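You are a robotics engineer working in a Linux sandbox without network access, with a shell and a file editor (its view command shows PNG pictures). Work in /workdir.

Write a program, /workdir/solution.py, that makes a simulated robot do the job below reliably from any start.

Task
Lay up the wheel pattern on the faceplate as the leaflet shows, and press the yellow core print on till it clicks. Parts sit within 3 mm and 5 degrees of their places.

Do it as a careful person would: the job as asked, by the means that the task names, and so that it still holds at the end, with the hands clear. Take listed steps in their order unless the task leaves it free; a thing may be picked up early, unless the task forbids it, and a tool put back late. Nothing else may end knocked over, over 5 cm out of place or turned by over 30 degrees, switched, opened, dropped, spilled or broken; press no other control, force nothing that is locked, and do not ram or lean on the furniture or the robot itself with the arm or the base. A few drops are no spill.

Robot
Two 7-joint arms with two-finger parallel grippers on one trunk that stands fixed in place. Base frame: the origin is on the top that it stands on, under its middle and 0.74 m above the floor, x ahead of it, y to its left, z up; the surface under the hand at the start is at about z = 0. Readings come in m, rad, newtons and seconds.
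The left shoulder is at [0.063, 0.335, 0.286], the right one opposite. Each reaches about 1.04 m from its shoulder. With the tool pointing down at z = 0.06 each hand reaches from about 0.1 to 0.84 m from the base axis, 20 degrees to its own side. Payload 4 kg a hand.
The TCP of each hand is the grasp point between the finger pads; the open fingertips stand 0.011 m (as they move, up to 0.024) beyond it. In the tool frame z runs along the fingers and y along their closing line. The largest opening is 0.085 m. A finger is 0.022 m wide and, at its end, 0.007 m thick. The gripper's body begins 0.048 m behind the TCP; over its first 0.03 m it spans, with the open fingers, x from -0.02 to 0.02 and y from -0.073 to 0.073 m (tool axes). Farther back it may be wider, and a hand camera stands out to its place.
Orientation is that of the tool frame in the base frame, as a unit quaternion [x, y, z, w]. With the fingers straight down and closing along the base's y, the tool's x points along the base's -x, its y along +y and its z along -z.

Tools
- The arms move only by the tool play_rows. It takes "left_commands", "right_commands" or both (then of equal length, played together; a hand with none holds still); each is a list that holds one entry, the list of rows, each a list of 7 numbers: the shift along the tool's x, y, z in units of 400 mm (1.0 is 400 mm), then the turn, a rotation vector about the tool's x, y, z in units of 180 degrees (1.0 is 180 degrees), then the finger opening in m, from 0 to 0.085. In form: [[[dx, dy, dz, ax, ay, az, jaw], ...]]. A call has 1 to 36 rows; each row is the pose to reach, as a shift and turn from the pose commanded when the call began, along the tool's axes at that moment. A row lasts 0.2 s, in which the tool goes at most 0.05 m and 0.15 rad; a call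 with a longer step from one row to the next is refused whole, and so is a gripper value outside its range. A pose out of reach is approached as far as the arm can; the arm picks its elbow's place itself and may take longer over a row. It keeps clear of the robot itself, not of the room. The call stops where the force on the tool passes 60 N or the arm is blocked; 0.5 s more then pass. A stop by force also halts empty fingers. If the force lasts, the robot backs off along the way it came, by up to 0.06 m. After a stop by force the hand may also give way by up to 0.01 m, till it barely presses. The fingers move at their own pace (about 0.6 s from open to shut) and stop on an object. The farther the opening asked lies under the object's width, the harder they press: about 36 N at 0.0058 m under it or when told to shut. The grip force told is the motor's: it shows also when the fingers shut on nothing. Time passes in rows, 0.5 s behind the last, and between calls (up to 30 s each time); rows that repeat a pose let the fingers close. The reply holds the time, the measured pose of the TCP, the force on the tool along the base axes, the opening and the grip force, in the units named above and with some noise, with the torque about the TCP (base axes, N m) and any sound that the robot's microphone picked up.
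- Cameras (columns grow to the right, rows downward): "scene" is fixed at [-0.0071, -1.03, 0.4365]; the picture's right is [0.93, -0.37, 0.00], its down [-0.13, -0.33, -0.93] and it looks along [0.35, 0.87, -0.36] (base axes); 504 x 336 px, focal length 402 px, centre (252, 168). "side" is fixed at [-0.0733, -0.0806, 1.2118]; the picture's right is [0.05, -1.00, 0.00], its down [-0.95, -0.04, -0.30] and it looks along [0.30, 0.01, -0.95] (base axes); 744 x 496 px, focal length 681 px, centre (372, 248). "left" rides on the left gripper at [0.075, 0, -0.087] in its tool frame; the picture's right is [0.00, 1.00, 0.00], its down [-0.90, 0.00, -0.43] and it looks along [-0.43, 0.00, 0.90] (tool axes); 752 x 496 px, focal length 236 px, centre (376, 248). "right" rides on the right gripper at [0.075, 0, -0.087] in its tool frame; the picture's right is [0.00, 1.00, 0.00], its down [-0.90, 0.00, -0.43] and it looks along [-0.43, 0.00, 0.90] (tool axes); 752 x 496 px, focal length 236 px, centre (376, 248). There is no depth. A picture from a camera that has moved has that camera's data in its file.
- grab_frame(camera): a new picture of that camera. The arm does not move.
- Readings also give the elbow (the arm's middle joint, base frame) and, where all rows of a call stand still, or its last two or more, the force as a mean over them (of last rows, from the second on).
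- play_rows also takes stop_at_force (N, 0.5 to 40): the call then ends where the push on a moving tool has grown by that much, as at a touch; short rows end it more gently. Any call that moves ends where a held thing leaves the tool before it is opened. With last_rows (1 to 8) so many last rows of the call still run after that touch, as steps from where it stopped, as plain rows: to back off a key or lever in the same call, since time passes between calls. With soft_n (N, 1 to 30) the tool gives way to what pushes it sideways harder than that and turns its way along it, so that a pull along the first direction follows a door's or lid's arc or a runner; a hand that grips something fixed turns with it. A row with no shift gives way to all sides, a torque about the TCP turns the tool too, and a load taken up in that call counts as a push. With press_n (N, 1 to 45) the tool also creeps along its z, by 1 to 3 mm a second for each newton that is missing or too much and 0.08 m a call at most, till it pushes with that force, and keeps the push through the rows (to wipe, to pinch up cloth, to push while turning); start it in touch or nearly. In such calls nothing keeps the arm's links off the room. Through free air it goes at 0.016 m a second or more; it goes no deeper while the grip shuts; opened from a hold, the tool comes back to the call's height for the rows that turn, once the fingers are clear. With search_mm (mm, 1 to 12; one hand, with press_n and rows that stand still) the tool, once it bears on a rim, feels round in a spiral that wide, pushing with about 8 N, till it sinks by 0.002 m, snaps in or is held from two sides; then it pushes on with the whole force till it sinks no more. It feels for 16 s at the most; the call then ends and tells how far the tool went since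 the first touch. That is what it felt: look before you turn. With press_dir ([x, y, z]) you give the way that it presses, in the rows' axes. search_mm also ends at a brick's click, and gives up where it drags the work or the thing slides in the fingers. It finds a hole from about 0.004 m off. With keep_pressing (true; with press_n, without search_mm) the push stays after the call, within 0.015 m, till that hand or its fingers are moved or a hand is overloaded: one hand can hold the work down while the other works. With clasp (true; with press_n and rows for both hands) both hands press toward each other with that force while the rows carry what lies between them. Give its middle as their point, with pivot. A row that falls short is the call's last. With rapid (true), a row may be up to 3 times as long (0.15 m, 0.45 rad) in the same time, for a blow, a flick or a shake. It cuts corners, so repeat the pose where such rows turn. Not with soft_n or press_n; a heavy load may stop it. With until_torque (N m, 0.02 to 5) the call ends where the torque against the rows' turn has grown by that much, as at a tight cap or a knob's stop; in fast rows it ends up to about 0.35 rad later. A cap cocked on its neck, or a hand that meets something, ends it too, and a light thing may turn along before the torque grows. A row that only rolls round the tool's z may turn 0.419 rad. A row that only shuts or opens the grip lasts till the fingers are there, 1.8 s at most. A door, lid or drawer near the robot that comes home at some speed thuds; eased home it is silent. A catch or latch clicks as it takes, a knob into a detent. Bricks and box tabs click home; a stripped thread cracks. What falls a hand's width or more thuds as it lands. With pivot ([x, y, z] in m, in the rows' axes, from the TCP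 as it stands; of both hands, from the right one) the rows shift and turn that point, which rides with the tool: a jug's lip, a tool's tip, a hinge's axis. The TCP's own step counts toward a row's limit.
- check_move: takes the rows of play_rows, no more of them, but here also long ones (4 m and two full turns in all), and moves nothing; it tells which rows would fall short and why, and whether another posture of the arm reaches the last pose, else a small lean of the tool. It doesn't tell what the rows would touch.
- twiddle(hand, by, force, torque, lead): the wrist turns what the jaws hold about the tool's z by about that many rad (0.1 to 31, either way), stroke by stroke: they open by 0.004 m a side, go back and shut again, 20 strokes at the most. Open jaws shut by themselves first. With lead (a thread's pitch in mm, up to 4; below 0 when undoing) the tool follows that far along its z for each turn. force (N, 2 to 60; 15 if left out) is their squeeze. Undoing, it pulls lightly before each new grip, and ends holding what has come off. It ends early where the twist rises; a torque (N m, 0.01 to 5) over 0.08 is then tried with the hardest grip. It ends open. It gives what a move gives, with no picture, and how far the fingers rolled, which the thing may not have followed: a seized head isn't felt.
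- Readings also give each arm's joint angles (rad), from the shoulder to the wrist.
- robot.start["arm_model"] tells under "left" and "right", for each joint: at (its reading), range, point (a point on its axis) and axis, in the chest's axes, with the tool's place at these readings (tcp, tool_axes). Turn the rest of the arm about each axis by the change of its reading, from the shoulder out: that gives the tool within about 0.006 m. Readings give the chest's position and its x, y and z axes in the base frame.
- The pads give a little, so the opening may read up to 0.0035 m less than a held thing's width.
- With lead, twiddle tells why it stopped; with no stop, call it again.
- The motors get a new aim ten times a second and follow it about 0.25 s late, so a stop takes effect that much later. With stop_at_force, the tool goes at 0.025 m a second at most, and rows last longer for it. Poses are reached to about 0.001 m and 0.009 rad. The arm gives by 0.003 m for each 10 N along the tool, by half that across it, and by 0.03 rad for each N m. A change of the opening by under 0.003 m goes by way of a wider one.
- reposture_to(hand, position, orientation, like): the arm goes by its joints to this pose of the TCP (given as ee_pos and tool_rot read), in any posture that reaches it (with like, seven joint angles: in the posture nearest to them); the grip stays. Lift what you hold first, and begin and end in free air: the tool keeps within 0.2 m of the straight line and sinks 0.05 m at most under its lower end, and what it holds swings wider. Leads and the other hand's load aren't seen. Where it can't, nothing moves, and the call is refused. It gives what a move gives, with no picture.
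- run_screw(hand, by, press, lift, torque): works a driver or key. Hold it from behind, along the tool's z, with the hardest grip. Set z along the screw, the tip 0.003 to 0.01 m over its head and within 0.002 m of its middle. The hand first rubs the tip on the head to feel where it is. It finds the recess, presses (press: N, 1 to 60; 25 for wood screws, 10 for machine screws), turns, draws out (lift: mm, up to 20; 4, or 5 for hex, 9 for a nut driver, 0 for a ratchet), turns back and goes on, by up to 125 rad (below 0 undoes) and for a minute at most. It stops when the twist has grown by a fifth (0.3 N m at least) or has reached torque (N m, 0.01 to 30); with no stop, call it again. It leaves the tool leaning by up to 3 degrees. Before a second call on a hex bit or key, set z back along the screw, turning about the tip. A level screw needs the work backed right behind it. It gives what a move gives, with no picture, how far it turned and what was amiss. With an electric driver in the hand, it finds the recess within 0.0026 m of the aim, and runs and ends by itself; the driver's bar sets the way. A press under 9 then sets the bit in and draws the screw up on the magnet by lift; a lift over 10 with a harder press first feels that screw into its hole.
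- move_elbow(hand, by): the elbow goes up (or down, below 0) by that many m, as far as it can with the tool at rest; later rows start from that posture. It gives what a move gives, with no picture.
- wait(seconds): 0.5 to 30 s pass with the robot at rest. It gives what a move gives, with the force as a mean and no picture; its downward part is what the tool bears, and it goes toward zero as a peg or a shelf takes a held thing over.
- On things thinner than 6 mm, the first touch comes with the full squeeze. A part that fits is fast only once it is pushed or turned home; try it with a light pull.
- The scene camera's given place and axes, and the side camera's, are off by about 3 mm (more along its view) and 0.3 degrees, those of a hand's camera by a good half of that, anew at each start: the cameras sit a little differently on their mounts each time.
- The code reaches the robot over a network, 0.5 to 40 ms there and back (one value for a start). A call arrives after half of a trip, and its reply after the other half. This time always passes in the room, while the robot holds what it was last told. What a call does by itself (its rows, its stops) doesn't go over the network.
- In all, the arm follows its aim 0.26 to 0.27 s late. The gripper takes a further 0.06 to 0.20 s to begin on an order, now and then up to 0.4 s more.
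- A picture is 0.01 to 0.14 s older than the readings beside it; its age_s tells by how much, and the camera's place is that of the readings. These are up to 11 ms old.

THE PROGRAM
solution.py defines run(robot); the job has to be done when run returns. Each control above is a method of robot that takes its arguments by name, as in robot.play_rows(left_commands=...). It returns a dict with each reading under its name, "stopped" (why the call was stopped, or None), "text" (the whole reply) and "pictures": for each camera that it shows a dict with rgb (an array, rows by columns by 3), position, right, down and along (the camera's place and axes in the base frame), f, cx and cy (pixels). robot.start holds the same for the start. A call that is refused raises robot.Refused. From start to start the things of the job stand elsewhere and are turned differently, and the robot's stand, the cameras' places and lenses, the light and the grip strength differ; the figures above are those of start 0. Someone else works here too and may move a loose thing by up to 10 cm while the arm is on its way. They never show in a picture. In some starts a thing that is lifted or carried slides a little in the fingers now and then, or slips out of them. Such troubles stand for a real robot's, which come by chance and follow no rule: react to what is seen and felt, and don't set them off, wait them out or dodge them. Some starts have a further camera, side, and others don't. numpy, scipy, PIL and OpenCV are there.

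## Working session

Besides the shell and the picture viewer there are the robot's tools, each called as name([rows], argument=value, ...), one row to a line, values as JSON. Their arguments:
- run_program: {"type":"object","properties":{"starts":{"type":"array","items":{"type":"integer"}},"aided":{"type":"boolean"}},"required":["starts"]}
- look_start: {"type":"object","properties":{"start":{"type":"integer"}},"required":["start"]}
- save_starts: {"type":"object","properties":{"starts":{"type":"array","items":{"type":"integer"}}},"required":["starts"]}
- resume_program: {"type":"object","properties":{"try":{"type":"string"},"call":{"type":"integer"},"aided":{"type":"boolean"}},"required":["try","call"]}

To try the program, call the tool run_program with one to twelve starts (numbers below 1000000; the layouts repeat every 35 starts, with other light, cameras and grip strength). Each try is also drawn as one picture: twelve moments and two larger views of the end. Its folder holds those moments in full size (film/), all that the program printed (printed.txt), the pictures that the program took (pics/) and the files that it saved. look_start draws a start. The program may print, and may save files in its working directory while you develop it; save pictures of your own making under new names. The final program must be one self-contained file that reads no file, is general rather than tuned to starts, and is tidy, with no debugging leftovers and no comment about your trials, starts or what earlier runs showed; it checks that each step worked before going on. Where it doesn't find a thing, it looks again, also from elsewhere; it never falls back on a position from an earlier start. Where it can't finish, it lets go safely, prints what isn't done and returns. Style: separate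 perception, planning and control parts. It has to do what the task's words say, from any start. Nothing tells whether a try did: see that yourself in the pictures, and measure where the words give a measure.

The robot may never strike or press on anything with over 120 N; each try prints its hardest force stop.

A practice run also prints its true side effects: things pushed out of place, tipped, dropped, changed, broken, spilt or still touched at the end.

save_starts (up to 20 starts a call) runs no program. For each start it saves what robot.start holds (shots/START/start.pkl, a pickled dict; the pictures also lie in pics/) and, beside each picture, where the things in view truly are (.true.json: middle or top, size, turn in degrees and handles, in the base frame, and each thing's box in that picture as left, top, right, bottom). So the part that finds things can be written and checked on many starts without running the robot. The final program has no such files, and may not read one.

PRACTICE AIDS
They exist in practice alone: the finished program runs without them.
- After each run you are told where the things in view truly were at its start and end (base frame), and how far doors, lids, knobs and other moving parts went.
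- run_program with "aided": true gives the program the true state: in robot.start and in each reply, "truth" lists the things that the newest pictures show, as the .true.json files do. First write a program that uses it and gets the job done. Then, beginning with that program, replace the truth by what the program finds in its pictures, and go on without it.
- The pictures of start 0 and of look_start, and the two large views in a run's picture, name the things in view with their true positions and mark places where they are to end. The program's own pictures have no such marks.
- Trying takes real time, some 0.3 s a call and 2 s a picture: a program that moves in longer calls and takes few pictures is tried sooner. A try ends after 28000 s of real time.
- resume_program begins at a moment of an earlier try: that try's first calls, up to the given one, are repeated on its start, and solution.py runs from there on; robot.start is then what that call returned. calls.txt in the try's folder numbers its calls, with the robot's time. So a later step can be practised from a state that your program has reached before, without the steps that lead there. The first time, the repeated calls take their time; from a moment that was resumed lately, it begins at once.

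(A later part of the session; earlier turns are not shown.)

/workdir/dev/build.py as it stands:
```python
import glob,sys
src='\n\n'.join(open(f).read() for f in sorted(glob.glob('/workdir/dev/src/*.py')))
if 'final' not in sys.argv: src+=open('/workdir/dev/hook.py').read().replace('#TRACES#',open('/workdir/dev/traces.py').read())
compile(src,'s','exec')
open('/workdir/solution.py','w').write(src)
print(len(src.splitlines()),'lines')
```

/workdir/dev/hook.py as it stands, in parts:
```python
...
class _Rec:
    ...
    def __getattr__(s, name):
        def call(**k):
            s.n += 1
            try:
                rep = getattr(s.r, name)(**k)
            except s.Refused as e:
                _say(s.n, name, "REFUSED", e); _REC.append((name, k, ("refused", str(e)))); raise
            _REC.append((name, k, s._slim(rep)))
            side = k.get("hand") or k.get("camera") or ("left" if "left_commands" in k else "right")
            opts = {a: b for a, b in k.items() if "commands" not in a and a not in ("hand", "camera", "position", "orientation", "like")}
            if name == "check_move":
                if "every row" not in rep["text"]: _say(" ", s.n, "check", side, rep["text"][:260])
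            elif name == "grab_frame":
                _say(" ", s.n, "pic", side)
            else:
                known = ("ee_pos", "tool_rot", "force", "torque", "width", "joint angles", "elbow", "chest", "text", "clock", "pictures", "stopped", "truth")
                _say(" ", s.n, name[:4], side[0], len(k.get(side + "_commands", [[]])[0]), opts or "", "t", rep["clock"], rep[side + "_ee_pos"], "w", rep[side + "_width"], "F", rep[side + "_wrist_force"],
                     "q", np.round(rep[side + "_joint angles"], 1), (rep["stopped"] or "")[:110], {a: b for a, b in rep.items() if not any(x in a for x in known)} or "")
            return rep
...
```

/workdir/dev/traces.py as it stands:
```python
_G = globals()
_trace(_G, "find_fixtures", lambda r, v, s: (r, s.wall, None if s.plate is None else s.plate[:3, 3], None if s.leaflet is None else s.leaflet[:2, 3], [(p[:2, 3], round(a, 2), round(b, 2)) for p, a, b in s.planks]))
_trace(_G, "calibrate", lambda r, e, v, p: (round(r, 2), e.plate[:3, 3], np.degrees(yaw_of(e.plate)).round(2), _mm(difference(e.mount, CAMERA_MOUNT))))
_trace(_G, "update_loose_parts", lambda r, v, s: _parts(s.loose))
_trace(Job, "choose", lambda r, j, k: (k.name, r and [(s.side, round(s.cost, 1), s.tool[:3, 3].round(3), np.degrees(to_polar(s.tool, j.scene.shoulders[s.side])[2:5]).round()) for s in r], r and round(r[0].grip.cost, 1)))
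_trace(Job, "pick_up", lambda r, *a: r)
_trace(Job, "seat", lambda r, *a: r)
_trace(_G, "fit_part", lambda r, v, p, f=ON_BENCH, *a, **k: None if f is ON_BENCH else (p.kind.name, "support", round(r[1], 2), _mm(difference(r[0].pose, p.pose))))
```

run_program(starts=[0], aided=true)

```text
start 0: the program ran to its end; ended at 53 s after 16 calls; force stops 0; side effects: none; picture: runs/006_start0/film.png
truly, at the start (base frame, m): notched pine segment middle [0.193, 0.179, 0.012], turned -75.0 degrees; mahogany segment middle [0.255, -0.328, 0.012], turned 2.0 degrees; notched pine segment middle [0.331, 0.108, 0.012], turned 0.0 degrees; mahogany segment middle [0.38, -0.299, 0.012], turned 23.0 degrees; notched pine segment middle [0.407, 0.128, 0.012], turned 1.0 degrees; mahogany segment middle [0.495, -0.3, 0.012], turned 180.0 degrees; notched pine segment middle [0.498, 0.083, 0.012], turned -1.0 degrees; mahogany segment middle [0.247, -0.493, 0.012], turned 127.0 degrees; spoke cross middle [0.377, 0.399, 0.006], turned 123.0 degrees; low hub middle [0.365, -0.421, 0.006], turned 18.0 degrees; tall hub middle [0.222, -0.165, 0.012], turned 19.0 degrees; core print middle [0.468, -0.45, 0.014], turned -71.0 degrees; leaflet middle [0.659, -0.1, 0.133], turned -90.0 degrees
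truly, at the end (base frame, m): notched pine segment middle [0.193, 0.179, 0.012], turned -75.0 degrees; mahogany segment middle [0.255, -0.328, 0.012], turned 2.0 degrees; notched pine segment middle [0.331, 0.108, 0.012], turned 0.0 degrees; mahogany segment middle [0.38, -0.299, 0.012], turned 23.0 degrees; notched pine segment middle [0.407, 0.128, 0.012], turned 1.0 degrees; mahogany segment middle [0.495, -0.3, 0.012], turned 180.0 degrees; notched pine segment middle [0.498, 0.083, 0.012], turned -1.0 degrees; mahogany segment middle [0.247, -0.493, 0.012], turned 127.0 degrees; spoke cross middle [0.377, 0.399, 0.006], turned 123.0 degrees; low hub middle [0.365, -0.421, 0.006], turned 18.0 degrees; tall hub middle [0.222, -0.165, 0.012], turned 19.0 degrees; core print middle [0.468, -0.45, 0.014], turned -71.0 degrees
e "solution.py", line 1400, in run
    self.survey()
    ~~~~~~~~~~~^^
  File "solution.py", line 1280, in survey
    self.measure_plate(self.use(side))
    ~~~~~~~~~~~~~~~~~~^^^^^^^^^^^^^^^^
  File "solution.py", line 1287, in measure_plate
    for twists in np.radians([(-80, -60), (0, 20, -20), (80, 60), (130, 110), (-130, -110)]):
                  ~~~~~~~~~~^^^^^^^^^^^^^^^^^^^^^^^^^^^^^^^^^^^^^^^^^^^^^^^^^^^^^^^^^^^^^^^^
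ValueError: setting an array element with a sequence. The requested array has an inhomogeneous shape after 1 dimensions. The detected shape was (5,) + inhomogeneous part.
```

```bash
cd /workdir; cat runs/006_start0/log.txt | cut -c1-220; sed -i 's/for twists in np.radians(\[(-80, -60), (0, 20, -20), (80, 60), (130, 110), (-130, -110)\]):/for twists in np.radians([(-80, -60), (10, -10), (80, 60), (130, 110), (-130, -110)]):/' dev/src/5_job.py; python dev/build.py
```

```text
  1 play l 24  t 5.6 [0.2504, 0.5884, 0.3501] w 0.0851 F [-0.7, -0.8, -1.4] q [-0.6  0.1  0.5  1.6 -0.2  1.6  2.6]  {"left joints allow a turn about the tool's z of": [0.349, -6.283]}
  2 play r 12  t 8.6 [0.2117, -0.5991, 0.3496] w 0.0852 F [-0.4, 0.1, 0.9] q [ 1.1 -0.7  1.3  1.6  0.6  1.9  2.4]  {"right joints allow a turn about the tool's z of": [6.283, -0.873]}
  3 repo r 0  t 24.8 [0.2116, -0.5992, 0.3498] w 0.0852 F [0.5, -0.3, -0.8] q [-0.8  0.1  0.3  1.6 -0.   1.6 -3. ]  
  4 play l 23  t 29.9 [0.3907, 0.0534, 0.3497] w 0.0851 F [-0.4, 0.1, -0.1] q [ 0.6  0.1 -0.1  1.6  0.   1.2 -0. ]  {"left joints allow a turn about the tool's z of": [3.142, -3.142]}
  5 pic left
  6 play l 12  t 33.0 [0.4861, 0.4048, 0.35] w 0.0851 F [-0.8, 0.4, -0.2] q [ 0.1  0.1  0.3  1.6 -0.1  1.2  0.1]  {"left joints allow a turn about the tool's z of": [2.967, -3.142]}
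  7 pic left
  8 play l 12  t 36.1 [0.2744, 0.7038, 0.3508] w 0.0851 F [-0.4, -0.9, 0.0] q [-0.4  0.2  0.7  1.6 -0.1  1.2  0.1]  {"left joints allow a turn about the tool's z of": [2.967, -4.014]}
  9 pic left
  10 play r 26  t 42.1 [0.4461, -0.3937, 0.3485] w 0.0852 F [-0.1, -0.5, 0.5] q [-0.3  0.2 -0.4  1.6  0.3  1.4 -1.4]  {"right joints allow a turn about the tool's z of": [1.745, -5.236]}
  11 play r 19  t 46.4 [0.3908, -0.0524, 0.3506] w 0.0852 F [0.3, -0.4, 0.6] q [-0.   0.2 -0.9  1.6  0.2  1.2 -0.2]  {"right joints allow a turn about the tool's z of": [2.967, -4.014]}
  12 pic right
  13 play r 12  t 49.5 [0.4843, -0.4058, 0.3497] w 0.0852 F [-0.9, 0.0, 0.5] q [-0.6  0.2 -0.5  1.6  0.1  1.2 -0.1]  {"right joints allow a turn about the tool's z of": [2.967, -4.014]}
  14 pic right
  15 play r 12  t 52.8 [0.2743, -0.7034, 0.3499] w 0.0852 F [1.2, -0.1, 0.2] q [-1.1  0.1 -0.1  1.6  0.   1.2 -0. ]  {"right joints allow a turn about the tool's z of": [3.142, -3.142]}
  16 pic right
find_fixtures [0.7s] (True, np.float64(0.78), array([ 0.352, -0.1  ,  0.031]), array([ 0.564, -0.1  ]), [(array([ 0.712, -0.622]), np.float64(0.13), np.float64(0.06))])
Traceback (most recent call last):
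  File "solution.py", line 1469, in run
    Job(_Rec(robot)).run()
    ~~~~~~~~~~~~~~~~~~~~^^
  File "solution.py", line 1400, in run
    self.survey()
    ~~~~~~~~~~~^^
  File "solution.py", line 1280, in survey
    self.measure_plate(self.use(side))
    ~~~~~~~~~~~~~~~~~~^^^^^^^^^^^^^^^^
  File "solution.py", line 1287, in measure_plate
    for twists in np.radians([(-80, -60), (0, 20, -20), (80, 60), (130, 110), (-130, -110)]):
                  ~~~~~~~~~~^^^^^^^^^^^^^^^^^^^^^^^^^^^^^^^^^^^^^^^^^^^^^^^^^^^^^^^^^^^^^^^^
ValueError: setting an array element with a sequence. The requested array has an inhomogeneous shape after 1 dimensions. The detected shape was (5,) + inhomogeneous part.

1473 lines
```

run_program(starts=[0], aided=true)

```text
start 0: the program ran to its end; ended at 427 s after 257 calls; force stops 0; side effects: wheel dark is still touched; picture: runs/007_start0/film.png
truly, at the start (base frame, m): notched pine segment middle [0.193, 0.179, 0.012], turned -75.0 degrees; mahogany segment middle [0.255, -0.328, 0.012], turned 2.0 degrees; notched pine segment middle [0.331, 0.108, 0.012], turned 0.0 degrees; mahogany segment middle [0.38, -0.299, 0.012], turned 23.0 degrees; notched pine segment middle [0.407, 0.128, 0.012], turned 1.0 degrees; mahogany segment middle [0.495, -0.3, 0.012], turned 180.0 degrees; notched pine segment middle [0.498, 0.083, 0.012], turned -1.0 degrees; mahogany segment middle [0.247, -0.493, 0.012], turned 127.0 degrees; spoke cross middle [0.377, 0.399, 0.006], turned 123.0 degrees; low hub middle [0.365, -0.421, 0.006], turned 18.0 degrees; tall hub middle [0.222, -0.165, 0.012], turned 19.0 degrees; core print middle [0.468, -0.45, 0.014], turned -71.0 degrees; leaflet middle [0.659, -0.1, 0.133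], turned -90.0 degrees
truly, at the end (base frame, m): notched pine segment middle [0.273, -0.1, 0.04], turned -180.0 degrees; mahogany segment middle [0.404, -0.047, 0.064], turned 45.0 degrees; notched pine segment middle [0.35, -0.177, 0.04], turned -90.0 degrees; mahogany segment middle [0.296, -0.046, 0.064], turned 135.0 degrees; notched pine segment middle [0.426, -0.1, 0.04], turned 0.0 degrees; mahogany segment middle [0.296, -0.155, 0.064], turned -135.0 degrees; notched pine segment middle [0.351, -0.024, 0.04], turned 90.0 degrees; mahogany segment middle [0.248, -0.493, 0.062], turned 129.0 degrees; spoke cross middle [0.35, -0.1, 0.046], turned 90.0 degrees; low hub middle [0.351, -0.101, 0.034], turned 16.0 degrees; tall hub middle [0.222, -0.165, 0.012], turned 19.0 degrees; core print middle [0.468, -0.45, 0.014], turned -71.0 degrees
Not done: the mahogany segment does not go on
```

```bash
cd /workdir; sed -i 's/"stopped", "truth")/"stopped", "truth", "joints allow")/' dev/hook.py; sed -E 's/\{"(left|right) joints allow[^}]*\}//' runs/007_start0/log.txt | cut -c1-250 | sed -n '17,200p'
```

```text
find_fixtures [0.5s] (True, np.float64(0.78), array([ 0.352, -0.1  ,  0.031]), array([ 0.564, -0.104]), [(array([ 0.7165, -0.6219]), np.float64(0.06), np.float64(0.13))])
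  18 play l 32  t 61.4 [0.4085, -0.0186, 0.1633] w 0.0851 F [-0.6, -0.4, -0.8] q [ 0.7  0.6 -0.2  1.6  0.1  1.   1. ]  
  19 play l 3  t 62.5 [0.3709, -0.0614, 0.1522] w 0.0851 F [0.0, 0.1, -0.2] q [ 0.8  0.6 -0.2  1.5  0.2  1.   1. ]  
  20 pic left
  22 play l 13  t 66.7 [0.322, -0.0697, 0.1509] w 0.0851 F [1.0, -0.4, 0.1] q [ 1.   0.6  0.1  1.6 -0.1  1.  -0.1]  
  23 pic left
  25 play l 10  t 69.4 [0.3088, -0.1041, 0.152] w 0.0851 F [0.0, -0.2, -0.5] q [ 1.2  0.6  0.3  1.6 -0.2  1.  -0.9]  
  26 pic left
calibrate [1.1s] (np.float64(1.0), array([ 0.3496, -0.1001,  0.031 ]), np.float64(-0.08), array([-1.3,  0.1, -3.3,  0. , -0.1, -0. ]))
  28 play l 36  t 78.5 [0.2169, 0.7039, 0.3501] w 0.0851 F [0.2, -0.4, -0.3] q [-0.1  0.2  1.2  1.6 -0.1  1.3 -0.8]  
  29 play l 1  t 79.2 [0.2176, 0.705, 0.3502] w 0.0851 F [0.5, 0.6, 0.1] q [-0.1  0.2  1.2  1.6 -0.1  1.3 -0.8]  
  30 repo l 0  t 82.7 [0.2176, 0.7051, 0.3502] w 0.0851 F [0.4, -0.4, -0.4] q [-0.9  0.1  0.1  1.6  0.2  1.3 -1. ]  
  32 play r 33  t 90.0 [0.3103, -0.0842, 0.1518] w 0.0852 F [0.9, 0.4, 0.5] q [ 0.3  0.4 -0.6  2.   0.3  0.8 -1.5]  
  33 pic right
  35 play r 13  t 93.3 [0.3207, -0.1318, 0.1516] w 0.0852 F [0.0, -0.7, -0.5] q [-0.1  0.5 -1.   2.1  0.5  0.9 -0.4]  
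  36 pic right
  38 play r 10  t 96.0 [0.3558, -0.1432, 0.1515] w 0.0852 F [-0.5, 0.3, 0.1] q [-0.3  0.6 -1.2  2.   0.7  1.   0.4]  
  39 pic right
calibrate [1.2s] (np.float64(1.0), array([ 0.35  , -0.1005,  0.031 ]), np.float64(-0.13), array([ 0.6,  1.4, -3.7,  0.1,  0. , -0. ]))
update_loose_parts [1.6s] pine 0.191,0.180,-75; pine 0.329,0.109,-0; pine 0.407,0.129,1; pine 0.498,0.084,-1; maho 0.254,-0.330,2; maho 0.495,-0.302,-180; low  0.214,-0.172,0; maho 0.245,-0.496,127; low  0.364,-0.424,-0; maho 0.380,-0.301,22
update_loose_parts [0.8s] pine 0.191,0.180,-75; pine 0.329,0.109,-0; maho 0.254,-0.330,2; maho 0.495,-0.302,-180; low  0.214,-0.172,0; maho 0.245,-0.496,127; low  0.364,-0.424,-0; maho 0.380,-0.301,22; pine 0.405,0.125,1; pine 0.496,0.081,-1; spok 0.
update_loose_parts [0.1s] pine 0.191,0.180,-75; pine 0.329,0.109,-0; maho 0.254,-0.330,2; maho 0.495,-0.302,-180; low  0.214,-0.172,0; maho 0.245,-0.496,127; low  0.364,-0.424,-0; maho 0.380,-0.301,22; pine 0.405,0.125,1; pine 0.496,0.081,-1; spok 0.
update_loose_parts [1.2s] maho 0.245,-0.496,127; low  0.364,-0.424,-0; maho 0.380,-0.301,22; spok 0.375,0.399,33; pine 0.192,0.180,-75; pine 0.330,0.109,0; pine 0.407,0.129,1; pine 0.499,0.084,-1; maho 0.495,-0.302,180; low  0.214,-0.170,-0; maho 0.2
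update_loose_parts [1.7s] spok 0.375,0.399,33; pine 0.192,0.180,-75; pine 0.330,0.109,0; pine 0.407,0.129,1; pine 0.499,0.084,-1; low  0.214,-0.170,-0; maho 0.254,-0.328,2; maho 0.380,-0.298,23; maho 0.495,-0.299,180; low  0.364,-0.421,0; core 0.467,
update_loose_parts [0.5s] spok 0.375,0.399,33; pine 0.192,0.180,-75; pine 0.330,0.109,0; pine 0.407,0.129,1; pine 0.499,0.084,-1; low  0.214,-0.170,-0; maho 0.254,-0.328,2; maho 0.380,-0.298,23; maho 0.495,-0.299,180; low  0.364,-0.421,0; core 0.467,
choose [0.9s] ('low hub', [('right', np.float64(0.2), array([ 0.364, -0.421,  0.024]), array([32., -0.,  0.])), ('right', np.float64(0.4), array([ 0.35 , -0.101,  0.055]), array([-23.,   0.,   0.]))], np.float64(0.0))
  42 play r 3  t 105.8 [0.3557, -0.1432, 0.1516] w 0.0601 F [0.1, 0.7, -0.1] q [-0.3  0.6 -1.2  2.   0.7  1.   0.4]  
  44 play r 17  t 109.8 [0.3641, -0.4214, 0.0739] w 0.0601 F [0.7, 0.4, 0.5] q [-0.8  0.6 -0.7  2.2  0.7  0.6 -0.2]  
  45 pic right
update_loose_parts [0.4s] spok 0.375,0.399,33; pine 0.192,0.180,-75; pine 0.330,0.109,0; pine 0.407,0.129,1; pine 0.499,0.084,-1; low  0.214,-0.170,-0; maho 0.254,-0.328,2; maho 0.495,-0.299,180; core 0.467,-0.450,0; maho 0.248,-0.492,127; low  0.364
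  46 play r 4  t 111.7 [0.3637, -0.4226, 0.0437] w 0.0601 F [0.1, 0.4, -0.1] q [-0.8  0.6 -0.6  2.2  0.8  0.5 -0.3]  
  47 play r 5 {'stop_at_force': 8} t 113.2 [0.3636, -0.4215, 0.0239] w 0.0601 F [-0.5, 0.1, -0.2] q [-0.7  0.7 -0.6  2.3  0.9  0.4 -0.3]  
  48 play r 3  t 114.8 [0.3638, -0.4222, 0.0237] w 0.0422 F [0.0, 0.7, 0.8] q [-0.7  0.7 -0.5  2.3  0.9  0.4 -0.3]  
  49 play r 5  t 116.3 [0.3638, -0.4213, 0.0749] w 0.0422 F [-0.3, -0.2, 0.3] q [-0.8  0.6 -0.8  2.2  0.7  0.6 -0.2]  
pick_up [0.6s] True
  51 play r 22  t 121.4 [0.3505, -0.1, 0.1415] w 0.0422 F [0.0, 0.8, 0.0] q [ 0.1  0.5 -0.8  2.   0.5  0.9 -0.9]  
  52 pic right
fit_part [0.0s] ('low hub', 'support', np.float64(1.0), array([ 0.4,  0.2,  1.8, -0.3,  0.9,  0. ]))
  53 play r 4  t 122.9 [0.3492, -0.1008, 0.1193] w 0.0422 F [-0.6, -0.6, -0.7] q [ 0.1  0.5 -0.8  2.   0.6  0.8 -1. ]  
  54 play r 15 {'stop_at_force': 10} t 126.5 [0.3487, -0.1008, 0.0518] w 0.0422 F [-2.7, 1.2, 4.4] q [ 0.2  0.7 -0.6  2.1  0.7  0.6 -1.1]  
  55 play r 3  t 128.2 [0.3487, -0.1008, 0.0518] w 0.0534 F [-0.3, 0.1, 0.1] q [ 0.2  0.7 -0.6  2.1  0.7  0.6 -1.1]  
  56 play r 7  t 130.2 [0.3499, -0.101, 0.1274] w 0.0534 F [-0.1, 0.1, 0.2] q [ 0.1  0.5 -0.8  2.   0.5  0.8 -0.9]  
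  57 pic right
fit_part [0.0s] ('low hub', 'support', np.float64(0.87), array([-0.4, -0.6, -2.2, -0.4,  0.9, -0. ]))
seat [0.4s] True
choose [2.3s] ('pine segment', [('right', np.float64(0.3), array([0.417, 0.129, 0.027]), array([39.,  0.,  0.])), ('right', np.float64(0.4), array([ 0.436, -0.101,  0.058]), array([59.,  0.,  0.]))], np.float64(0.0))
  60 play r 3  t 133.8 [0.3498, -0.101, 0.1272] w 0.0534 F [-0.4, 0.2, -0.3] q [ 0.1  0.5 -0.8  2.   0.5  0.8 -0.9]  
  62 play r 21  t 138.6 [0.4173, 0.1294, 0.0767] w 0.0534 F [0.2, -0.1, -1.0] q [ 0.5  1.1 -0.9  1.3  0.9  1.2  0.1]  
  63 pic right
update_loose_parts [0.4s] spok 0.375,0.399,33; pine 0.499,0.084,-1; low  0.214,-0.170,-0; maho 0.254,-0.328,2; maho 0.495,-0.299,180; core 0.467,-0.450,0; maho 0.248,-0.492,127; maho 0.380,-0.296,24; pine 0.329,0.106,-0; pine 0.190,0.178,-74; pine 0.
  64 play r 4  t 140.5 [0.4169, 0.1259, 0.0593] w 0.0534 F [0.4, -0.5, -0.4] q [ 0.5  1.1 -0.9  1.3  0.9  1.2  0.1]  
  65 play r 8 {'stop_at_force': 8} t 142.6 [0.4172, 0.1264, 0.0266] w 0.0534 F [0.6, -0.1, 0.2] q [ 0.5  1.1 -0.9  1.3  0.9  1.1  0.1]  
  66 play r 3  t 144.2 [0.4174, 0.1265, 0.0269] w 0.0367 F [0.7, -0.1, 1.2] q [ 0.5  1.1 -0.9  1.3  0.9  1.1  0.1]  
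  67 play r 5  t 145.7 [0.4172, 0.1264, 0.0765] w 0.0367 F [0.1, -0.2, -0.5] q [ 0.5  1.1 -1.   1.3  0.9  1.2  0.1]  
pick_up [0.6s] True
  69 play r 16  t 149.5 [0.4355, -0.1008, 0.1275] w 0.0367 F [0.3, -0.6, -0.5] q [-0.1  0.8 -1.1  1.8  0.8  1.1  0.3]  
  70 pic right
fit_part [0.0s] ('pine segment', 'support', np.float64(0.99), array([ 0.3,  0.7,  3. , -0.3, -0. ,  0.7]))
  71 play r 4  t 151.1 [0.4354, -0.1014, 0.1038] w 0.0367 F [-0.2, -0.5, -0.6] q [-0.1  0.8 -1.1  1.8  0.9  1.   0.2]  
  72 play r 12 {'stop_at_force': 10} t 154.0 [0.4358, -0.1018, 0.0547] w 0.0367 F [0.1, -0.5, 5.8] q [-0.   0.9 -1.   1.8  1.   0.9  0.2]  
  73 play r 3  t 155.8 [0.4356, -0.1018, 0.0547] w 0.0449 F [-1.2, -0.5, 1.3] q [-0.   0.9 -1.   1.8  0.9  0.9  0.2]  
  74 play r 5  t 157.3 [0.4356, -0.1014, 0.1107] w 0.0449 F [0.1, 0.2, 0.7] q [-0.1  0.8 -1.1  1.8  0.8  1.   0.3]  
  75 pic right
fit_part [0.0s] ('pine segment', 'support', np.float64(0.94), array([-0.1, -0.1, -0.2, -0.2, -0.6,  0.2]))
seat [0.4s] True
choose [1.9s] ('pine segment', [('right', np.float64(0.3), array([0.339, 0.106, 0.027]), array([32.,  0.,  0.])), ('right', np.float64(0.3), array([ 0.35 , -0.187,  0.058]), array([-26.,   0.,   0.]))], np.float64(0.0))
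  78 play r 3  t 161.2 [0.4357, -0.1014, 0.1108] w 0.0513 F [-0.8, -0.5, 0.2] q [-0.1  0.8 -1.1  1.8  0.8  1.   0.3]  
  80 play r 10  t 163.8 [0.3397, 0.1067, 0.0762] w 0.0513 F [0.1, 0.2, -0.3] q [ 0.5  1.  -0.9  1.5  0.8  1.1 -0.1]  
  81 pic right
update_loose_parts [0.4s] spok 0.375,0.399,33; low  0.214,-0.170,-0; maho 0.254,-0.328,2; maho 0.495,-0.299,180; core 0.467,-0.450,0; maho 0.248,-0.492,127; maho 0.380,-0.296,24; pine 0.190,0.178,-74; pine 0.501,0.081,-0; pine 0.331,0.106,1
  82 play r 4  t 165.7 [0.3412, 0.1062, 0.0588] w 0.0513 F [-0.7, -0.4, -0.2] q [ 0.5  1.  -0.9  1.5  0.9  1.1 -0.1]  
  83 play r 8 {'stop_at_force': 8} t 167.8 [0.3412, 0.1064, 0.0274] w 0.0513 F [0.0, 0.1, 0.6] q [ 0.5  1.  -0.9  1.6  0.9  1.  -0.1]  
  84 play r 3  t 169.4 [0.3412, 0.1064, 0.0276] w 0.0366 F [-0.2, 0.4, 1.1] q [ 0.5  1.  -0.9  1.6  0.9  1.  -0.1]  
  85 play r 5  t 170.9 [0.3407, 0.1066, 0.0773] w 0.0366 F [0.7, 0.0, -0.8] q [ 0.5  1.  -1.   1.5  0.9  1.1 -0.1]  
pick_up [0.6s] True
  87 play r 23  t 176.2 [0.3488, -0.1867, 0.1269] w 0.0366 F [0.1, 0.4, -0.3] q [-0.1  0.4 -0.8  2.2  0.5  0.7 -0.9]  
  88 pic right
fit_part [0.0s] ('pine segment', 'support', np.float64(0.99), array([ 1.2, -0.3,  2.3,  0. , -0.1,  1. ]))
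  89 play r 4  t 177.7 [0.3474, -0.1858, 0.1043] w 0.0366 F [0.1, 0.7, 0.4] q [-0.1  0.5 -0.7  2.2  0.5  0.6 -1. ]  
  90 play r 12 {'stop_at_force': 10} t 180.8 [0.3485, -0.1864, 0.0557] w 0.0366 F [-0.1, 0.2, 0.4] q [ 0.1  0.6 -0.5  2.2  0.6  0.5 -1.1] stopped in row 12 (right hand): the force on the tool changed by as much as was asked; the commanded pose now  
  91 play r 3  t 182.1 [0.3485, -0.1864, 0.0557] w 0.0448 F [0.2, 0.7, 0.0] q [ 0.1  0.6 -0.5  2.2  0.6  0.5 -1.1]  
  92 play r 5  t 183.7 [0.348, -0.1865, 0.1142] w 0.0448 F [0.6, 0.4, -0.6] q [-0.1  0.4 -0.7  2.2  0.5  0.7 -1. ]  
  93 pic right
fit_part [0.0s] ('pine segment', 'support', np.float64(0.93), array([ 0.3, -0.9, -0.1, -0.8,  0.3,  0. ]))
seat [0.4s] True
  95 play r 28  t 191.0 [0.2487, -0.712, 0.351] w 0.0448 F [0.5, 0.5, 0.2] q [-1.2  0.2 -0.2  1.6  0.1  1.2 -0.5]  
  97 check left left hand would fall short: row 25, 26, 27, 28, 29, 30 (row 25: joint 6, 7 at its end (1 is at the shoulder); short by 0.008 m and 1.449 rad; another posture of the arm reaches the last pose)
  98 check left left hand would fall short: row 25, 26, 27, 28, 29, 30 (row 25: joint 6, 7 at its end (1 is at the shoulder); short by 0.008 m and 1.396 rad; another posture of the arm reaches the last pose)
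  99 check left left hand would fall short: row 25, 26, 27, 28, 29, 30 (row 25: joint 6, 7 at its end (1 is at the shoulder); short by 0.008 m and 1.501 rad; another posture of the arm reaches the last pose)
  100 check left left hand would fall short: row 25, 26, 27, 28, 29, 30 (row 25: joint 6, 7 at its end (1 is at the shoulder); short by 0.007 m and 1.361 rad; another posture of the arm reaches the last pose)
  102 play l 3  t 192.4 [0.2165, 0.7053, 0.3501] w 0.0851 F [0.0, 0.2, 0.5] q [-0.9  0.1  0.1  1.6  0.2  1.3 -1. ]  
  103 check right right hand would fall short: row 24, 25, 26, 27, 28, 29, 30 (row 24: joint 6, 7 at its end (1 is at the shoulder); short by 0.004 m and 0.611 rad; another posture of the arm reaches the last pose)
  104 check right right hand would fall short: row 24, 25, 26, 27, 28, 29 (row 24: joint 6, 7 at its end (1 is at the shoulder); short by 0.003 m and 0.506 rad; another posture of the arm reaches the last pose)
  105 check right right hand would fall short: row 24, 25, 26, 27, 28, 29, 30 (row 24: joint 6, 7 at its end (1 is at the shoulder); short by 0.004 m and 0.698 rad; another posture of the arm reaches the last pose)
  106 check right right hand would fall short: row 24, 25, 26, 27, 28 (row 24: joint 6, 7 at its end (1 is at the shoulder); short by 0.002 m and 0.367 rad; another posture of the arm reaches the last pose)
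choose [1.3s] ('pine segment', [('right', np.float64(0.6), array([0.511, 0.081, 0.027]), array([-133.,    0.,    0.])), ('right', np.float64(0.3), array([ 0.35 , -0.015,  0.058]), array([-48.,   0.,   0.]))], np.float64(0.0))
  109 play r 3  t 194.0 [0.249, -0.7115, 0.3513] w 0.0516 F [0.5, 0.8, 0.4] q [-1.2  0.2 -0.2  1.6  0.1  1.2 -0.5]  
  111 play r 36  t 201.8 [0.5414, 0.0131, 0.0926] w 0.0516 F [-0.2, 0.4, 0.8] q [ 0.5  0.9 -0.3  1.2  0.3  1.1 -2.4]  
  112 play r 5  t 203.3 [0.5098, 0.0808, 0.0767] w 0.0516 F [-0.4, -0.3, -0.2] q [ 0.6  0.9 -0.3  1.2  0.3  1.1 -2.5]  
  113 pic right
update_loose_parts [0.3s] spok 0.375,0.399,33; low  0.214,-0.170,-0; maho 0.254,-0.328,2; maho 0.495,-0.299,180; core 0.467,-0.450,0; maho 0.248,-0.492,127; maho 0.380,-0.296,24; pine 0.190,0.178,-74; pine 0.498,0.084,-2
  114 play r 4  t 205.1 [0.508, 0.0838, 0.0591] w 0.0516 F [-0.2, -0.8, -1.1] q [ 0.6  1.  -0.3  1.2  0.3  1.1 -2.5]  
  115 play r 8 {'stop_at_force': 8} t 207.3 [0.5079, 0.0836, 0.0272] w 0.0516 F [-0.7, 0.1, 0.1] q [ 0.6  1.  -0.3  1.2  0.3  1.  -2.5]  
  116 play r 3  t 208.6 [0.508, 0.0837, 0.0275] w 0.0369 F [0.5, 0.7, 0.9] q [ 0.6  1.  -0.3  1.2  0.3  1.  -2.5]  
  117 play r 5  t 210.2 [0.5081, 0.0835, 0.0771] w 0.037 F [-0.5, 0.8, -0.1] q [ 0.6  0.9 -0.3  1.1  0.3  1.1 -2.5]  
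pick_up [0.5s] True
  119 play r 15  t 213.8 [0.3499, -0.0151, 0.1274] w 0.037 F [0.2, 0.2, 0.0] q [ 0.3  0.6 -0.8  1.8  0.6  0.9 -1.4]  
  120 pic right
fit_part [0.0s] ('pine segment', 'support', np.float64(0.99), array([-0.3,  0.4,  2.1, -0.1,  0.2, -0.7]))
  121 play r 4  t 215.3 [0.3501, -0.0148, 0.1052] w 0.037 F [0.4, -0.5, -0.8] q [ 0.3  0.7 -0.8  1.8  0.6  0.9 -1.4]  
  122 play r 12 {'stop_at_force': 10} t 218.2 [0.3505, -0.0146, 0.0555] w 0.037 F [-0.6, -0.8, 5.2] q [ 0.4  0.8 -0.7  1.9  0.7  0.7 -1.4]  
  123 play r 3  t 220.0 [0.3504, -0.0145, 0.0555] w 0.0447 F [0.7, -0.6, 0.2] q [ 0.4  0.8 -0.7  1.9  0.7  0.7 -1.4]  
  124 play r 5  t 221.6 [0.3504, -0.0153, 0.1117] w 0.0447 F [0.1, 0.4, 0.1] q [ 0.3  0.7 -0.8  1.8  0.6  0.9 -1.4]  
  125 pic right
fit_part [0.0s] ('pine segment', 'support', np.float64(0.92), array([ 0.2,  0.3, -0.3,  0.5,  0.2,  0. ]))
seat [0.4s] True
  127 check right right hand would fall short: row 24, 25, 26, 27 (row 24: the arm would meet the robot's body; short by 0.001 m and 0.611 rad; another posture of the arm reaches the last pose)
  128 check right right hand would fall short: row 24, 25, 26, 27 (row 24: the arm would meet the robot's body; short by 0.001 m and 0.611 rad; another posture of the arm reaches the last pose)
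  129 check right right hand would fall short: row 24, 25, 26, 27 (row 24: the arm would meet the robot's body; short by 0.001 m and 0.628 rad; another posture of the arm reaches the last pose)
  130 check right right hand would fall short: row 24, 25, 26, 27 (row 24: the arm would meet the robot's body; short by 0.002 m and 0.611 rad; another posture of the arm reaches the last pose)
choose [0.6s] ('pine segment', [('right', np.float64(0.5), array([0.192, 0.169, 0.027]), array([-60.,   0.,  -0.])), ('right', np.float64(0.6), array([ 0.264, -0.1  ,  0.058]), array([-138.,    0.,    0.]))], np.float64(0.0))
  133 play r 3  t 223.7 [0.3502, -0.0153, 0.1114] w 0.0519 F [-0.3, 0.4, 0.5] q [ 0.3  0.7 -0.8  1.8  0.6  0.9 -1.4]  
  135 play r 11  t 226.5 [0.1925, 0.168, 0.0781] w 0.0519 F [0.4, 0.1, -0.1] q [ 0.9  0.9 -0.7  1.6  0.7  1.  -1.6]  
  136 pic right
update_loose_parts [0.1s] spok 0.375,0.399,33; low  0.214,-0.170,-0; maho 0.254,-0.328,2; maho 0.495,-0.299,180; core 0.467,-0.450,0; maho 0.248,-0.492,127; maho 0.380,-0.296,24; pine 0.192,0.178,-74
  137 play r 4  t 228.1 [0.1939, 0.1685, 0.0588] w 0.0519 F [-0.5, 0.0, -0.7] q [ 0.9  0.9 -0.7  1.6  0.7  0.9 -1.6]  
  138 play r 8 {'stop_at_force': 8} t 230.3 [0.1942, 0.1687, 0.0269] w 0.0519 F [0.8, -0.3, -0.2] q [ 0.9  1.  -0.7  1.6  0.7  0.9 -1.6]  
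  139 play r 3  t 231.6 [0.1943, 0.1688, 0.0271] w 0.0369 F [0.3, 0.2, 0.8] q [ 0.9  1.  -0.7  1.6  0.7  0.9 -1.6]  
  140 play r 5  t 233.2 [0.1946, 0.1691, 0.0767] w 0.0369 F [-0.3, -0.3, -0.5] q [ 0.9  0.9 -0.7  1.5  0.7  1.  -1.6]  
pick_up [0.3s] True
  142 play r 27  t 239.2 [0.2647, -0.0999, 0.1259] w 0.0369 F [-0.3, -0.6, -0.1] q [ 0.5  0.3 -0.4  2.2  0.2  0.7 -2.6]  
  143 pic right
fit_part [0.0s] ('pine segment', 'support', np.float64(0.98), array([-0.3, -0.5,  2.9,  0.2, -0. ,  0.6]))
  144 play r 4  t 240.7 [0.2639, -0.0998, 0.1043] w 0.0369 F [0.0, -0.9, -0.7] q [ 0.6  0.4 -0.4  2.2  0.2  0.6 -2.7]  
  145 play r 12 {'stop_at_force': 10} t 243.7 [0.2641, -0.0998, 0.0549] w 0.0369 F [1.1, 0.2, 0.7] q [ 0.7  0.5 -0.2  2.3  0.3  0.4 -2.7] stopped in row 12 (right hand): the force on the tool changed by as much as was asked; the commanded pose now  
  146 play r 3  t 245.1 [0.2641, -0.0998, 0.0548] w 0.0449 F [-0.3, -0.2, -0.9] q [ 0.7  0.5 -0.2  2.3  0.3  0.4 -2.7]  
  147 play r 5  t 246.6 [0.2646, -0.0999, 0.1148] w 0.0449 F [-0.1, 0.1, 0.4] q [ 0.6  0.3 -0.3  2.2  0.2  0.6 -2.6]  
  148 pic right
fit_part [0.0s] ('pine segment', 'support', np.float64(0.92), array([-0.3, -0.6,  0.3, -0. ,  0.3,  0.2]))
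seat [0.4s] True
  150 play r 34  t 254.7 [0.216, -0.7051, 0.35] w 0.0449 F [0.6, 0.5, 0.4] q [-0.8  0.1  0.3  1.6  0.1  1.3 -1. ]  
choose [0.6s] ('spoke cross', [('left', np.float64(0.2), array([0.375, 0.399, 0.024]), array([-25.,   0.,  -0.])), ('left', np.float64(0.4), array([ 0.35 , -0.101,  0.067]), array([11.,  0.,  0.]))], np.float64(0.0))
  153 play l 3  t 256.1 [0.2166, 0.7053, 0.3501] w 0.0625 F [0.0, 0.0, 1.1] q [-0.9  0.1  0.1  1.6  0.2  1.3 -1. ]  
  155 play l 31  t 262.9 [0.375, 0.3985, 0.0733] w 0.0625 F [0.2, -0.3, -0.2] q [-0.5  0.5 -0.4  2.2  0.4  0.5  0.1]  
  156 pic left
update_loose_parts [0.1s] low  0.214,-0.170,-0; maho 0.254,-0.328,2; maho 0.495,-0.299,180; core 0.467,-0.450,0; maho 0.248,-0.492,127; maho 0.380,-0.296,24; spok 0.376,0.399,33
  157 play l 4  t 264.5 [0.3766, 0.4004, 0.0446] w 0.0625 F [0.2, -0.8, 0.0] q [-0.4  0.6 -0.3  2.2  0.4  0.4  0. ]  
  158 play l 6 {'stop_at_force': 8} t 266.3 [0.3764, 0.3993, 0.0238] w 0.0625 F [0.0, 0.3, 1.3] q [-0.4  0.6 -0.2  2.3  0.5  0.3 -0. ]  
  159 play l 3  t 267.8 [0.3764, 0.3994, 0.0241] w 0.0466 F [0.4, -1.1, 1.3] q [-0.4  0.6 -0.2  2.3  0.5  0.3 -0. ]  
  160 play l 5  t 269.4 [0.3765, 0.3991, 0.0738] w 0.0466 F [0.6, 0.0, -1.0] q [-0.5  0.5 -0.4  2.2  0.4  0.5  0.1]  
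pick_up [0.4s] True
  162 play l 28  t 275.7 [0.3509, -0.1006, 0.1407] w 0.0464 F [-0.2, -1.0, -1.6] q [ 0.7  0.7 -0.5  1.5  0.4  1.  -0.5]  
  163 pic left
fit_part [0.1s] ('spoke cross', 'support', np.float64(0.93), array([-0.1,  0. ,  2.2, -0.2,  0.3,  0.1]))
  164 play l 4  t 277.2 [0.3499, -0.1007, 0.1197] w 0.0464 F [1.4, -0.1, 0.1] q [ 0.7  0.7 -0.5  1.5  0.4  1.  -0.5]  
  165 play l 13 {'stop_at_force': 10} t 280.4 [0.3501, -0.1003, 0.0705] w 0.0466 F [-0.1, 0.1, 0.0] q [ 0.7  0.8 -0.5  1.5  0.4  0.9 -0.5] stopped in row 13 (left hand): the force on the tool changed by as much as was asked; the commanded pose now l 
  166 play l 8  t 282.5 [0.3502, -0.1005, 0.1392] w 0.0466 F [-0.4, -0.8, 0.3] q [ 0.7  0.7 -0.5  1.5  0.4  1.  -0.5]  
  167 pic left
fit_part [0.1s] ('spoke cross', 'support', np.float64(0.96), array([-0.5,  0.2,  0.1,  2.1,  3.8, -0.1]))
  168 play l 4  t 284.1 [0.3492, -0.0994, 0.1191] w 0.0466 F [0.7, 0.2, 0.0] q [ 0.7  0.7 -0.5  1.6  0.4  0.9 -0.6]  
  169 play l 13 {'stop_at_force': 10} t 287.2 [0.349, -0.0999, 0.0641] w 0.0466 F [0.7, -0.3, 3.0] q [ 0.8  0.8 -0.4  1.6  0.5  0.8 -0.6]  
  170 play l 3  t 289.0 [0.3488, -0.0999, 0.0641] w 0.0549 F [-0.4, 0.4, 0.7] q [ 0.8  0.8 -0.4  1.6  0.5  0.8 -0.6]  
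  171 play l 6  t 290.8 [0.3487, -0.0994, 0.1269] w 0.0549 F [0.3, 0.2, 0.8] q [ 0.7  0.7 -0.4  1.6  0.4  0.9 -0.5]  
  172 pic left
fit_part [0.0s] ('spoke cross', 'support', np.float64(0.84), array([ 0.5, -0.7,  2.1,  0.1, -0.1, -0.2]))
seat [0.7s] True
  174 play l 36  t 300.5 [0.2852, 0.6989, 0.344] w 0.0549 F [0.2, 0.0, 0.9] q [-0.8  0.1  0.2  1.6 -0.   1.2 -0.2]  
  175 play l 2  t 301.4 [0.2642, 0.7093, 0.3499] w 0.0549 F [-0.3, -0.3, 0.2] q [-0.8  0.1  0.3  1.6 -0.   1.2 -0.2]  
choose [1.9s] ('mahogany segment', [('right', np.float64(0.2), array([ 0.388, -0.292,  0.027]), array([-73.,   0.,  -0.])), ('right', np.float64(0.3), array([ 0.289, -0.04 ,  0.082]), array([-7.,  0.,  0.]))], np.float64(0.0))
  178 play r 3  t 302.9 [0.2162, -0.7049, 0.3499] w 0.0523 F [0.0, 0.2, -0.1] q [-0.8  0.1  0.3  1.6  0.1  1.3 -1. ]  
  180 play r 22  t 307.9 [0.3882, -0.2929, 0.0767] w 0.0523 F [-0.4, -0.7, 0.2] q [ 0.   0.5 -0.1  2.2  0.1  0.5 -1.4]  
  181 pic right
update_loose_parts [0.5s] low  0.214,-0.170,-0; core 0.467,-0.450,0; maho 0.248,-0.492,127; maho 0.252,-0.329,1; maho 0.380,-0.297,23; maho 0.496,-0.299,-180
  182 play r 4  t 309.9 [0.3893, -0.2937, 0.0574] w 0.0523 F [0.1, -0.3, -0.2] q [ 0.   0.5 -0.1  2.2  0.1  0.4 -1.4]  
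  183 play r 8 {'stop_at_force': 8} t 312.1 [0.3884, -0.293, 0.0276] w 0.0523 F [-0.5, 0.4, 0.1] q [ 0.1  0.6 -0.1  2.2  0.1  0.3 -1.4]  
  184 play r 3  t 313.6 [0.3885, -0.293, 0.0277] w 0.0367 F [-0.7, 0.5, 1.0] q [ 0.   0.6 -0.1  2.2  0.1  0.3 -1.4]  
  185 play r 5  t 315.2 [0.3889, -0.2931, 0.0767] w 0.0367 F [-0.4, 0.0, -0.7] q [ 0.   0.5 -0.1  2.2  0.1  0.5 -1.4]  
pick_up [0.7s] True
  187 play r 33  t 322.4 [0.289, -0.0396, 0.1265] w 0.0367 F [-0.4, 0.0, -0.6] q [ 0.4  0.5 -0.7  2.   0.4  0.8 -0.6]  
  188 pic right
fit_part [0.0s] ('mahogany segment', 'support', np.float64(0.69), array([ 2.7,  3.3,  4.8,  1.4, -1.4, -1.5]))
  189 play r 4  t 323.9 [0.2873, -0.0423, 0.102] w 0.0367 F [0.8, -0.4, -0.8] q [ 0.4  0.6 -0.7  2.   0.5  0.8 -0.6]  
  190 play r 7 {'stop_at_force': 10} t 326.0 [0.2876, -0.041, 0.0797] w 0.0367 F [0.5, 0.8, 1.1] q [ 0.5  0.6 -0.6  2.1  0.5  0.7 -0.6] stopped in row 7 (right hand): the force on the tool changed by as much as was asked; the commanded pose now l 
  191 play r 6  t 327.7 [0.2867, -0.0422, 0.1225] w 0.0367 F [0.6, 0.5, 0.1] q [ 0.4  0.5 -0.7  2.   0.4  0.8 -0.5]  
```

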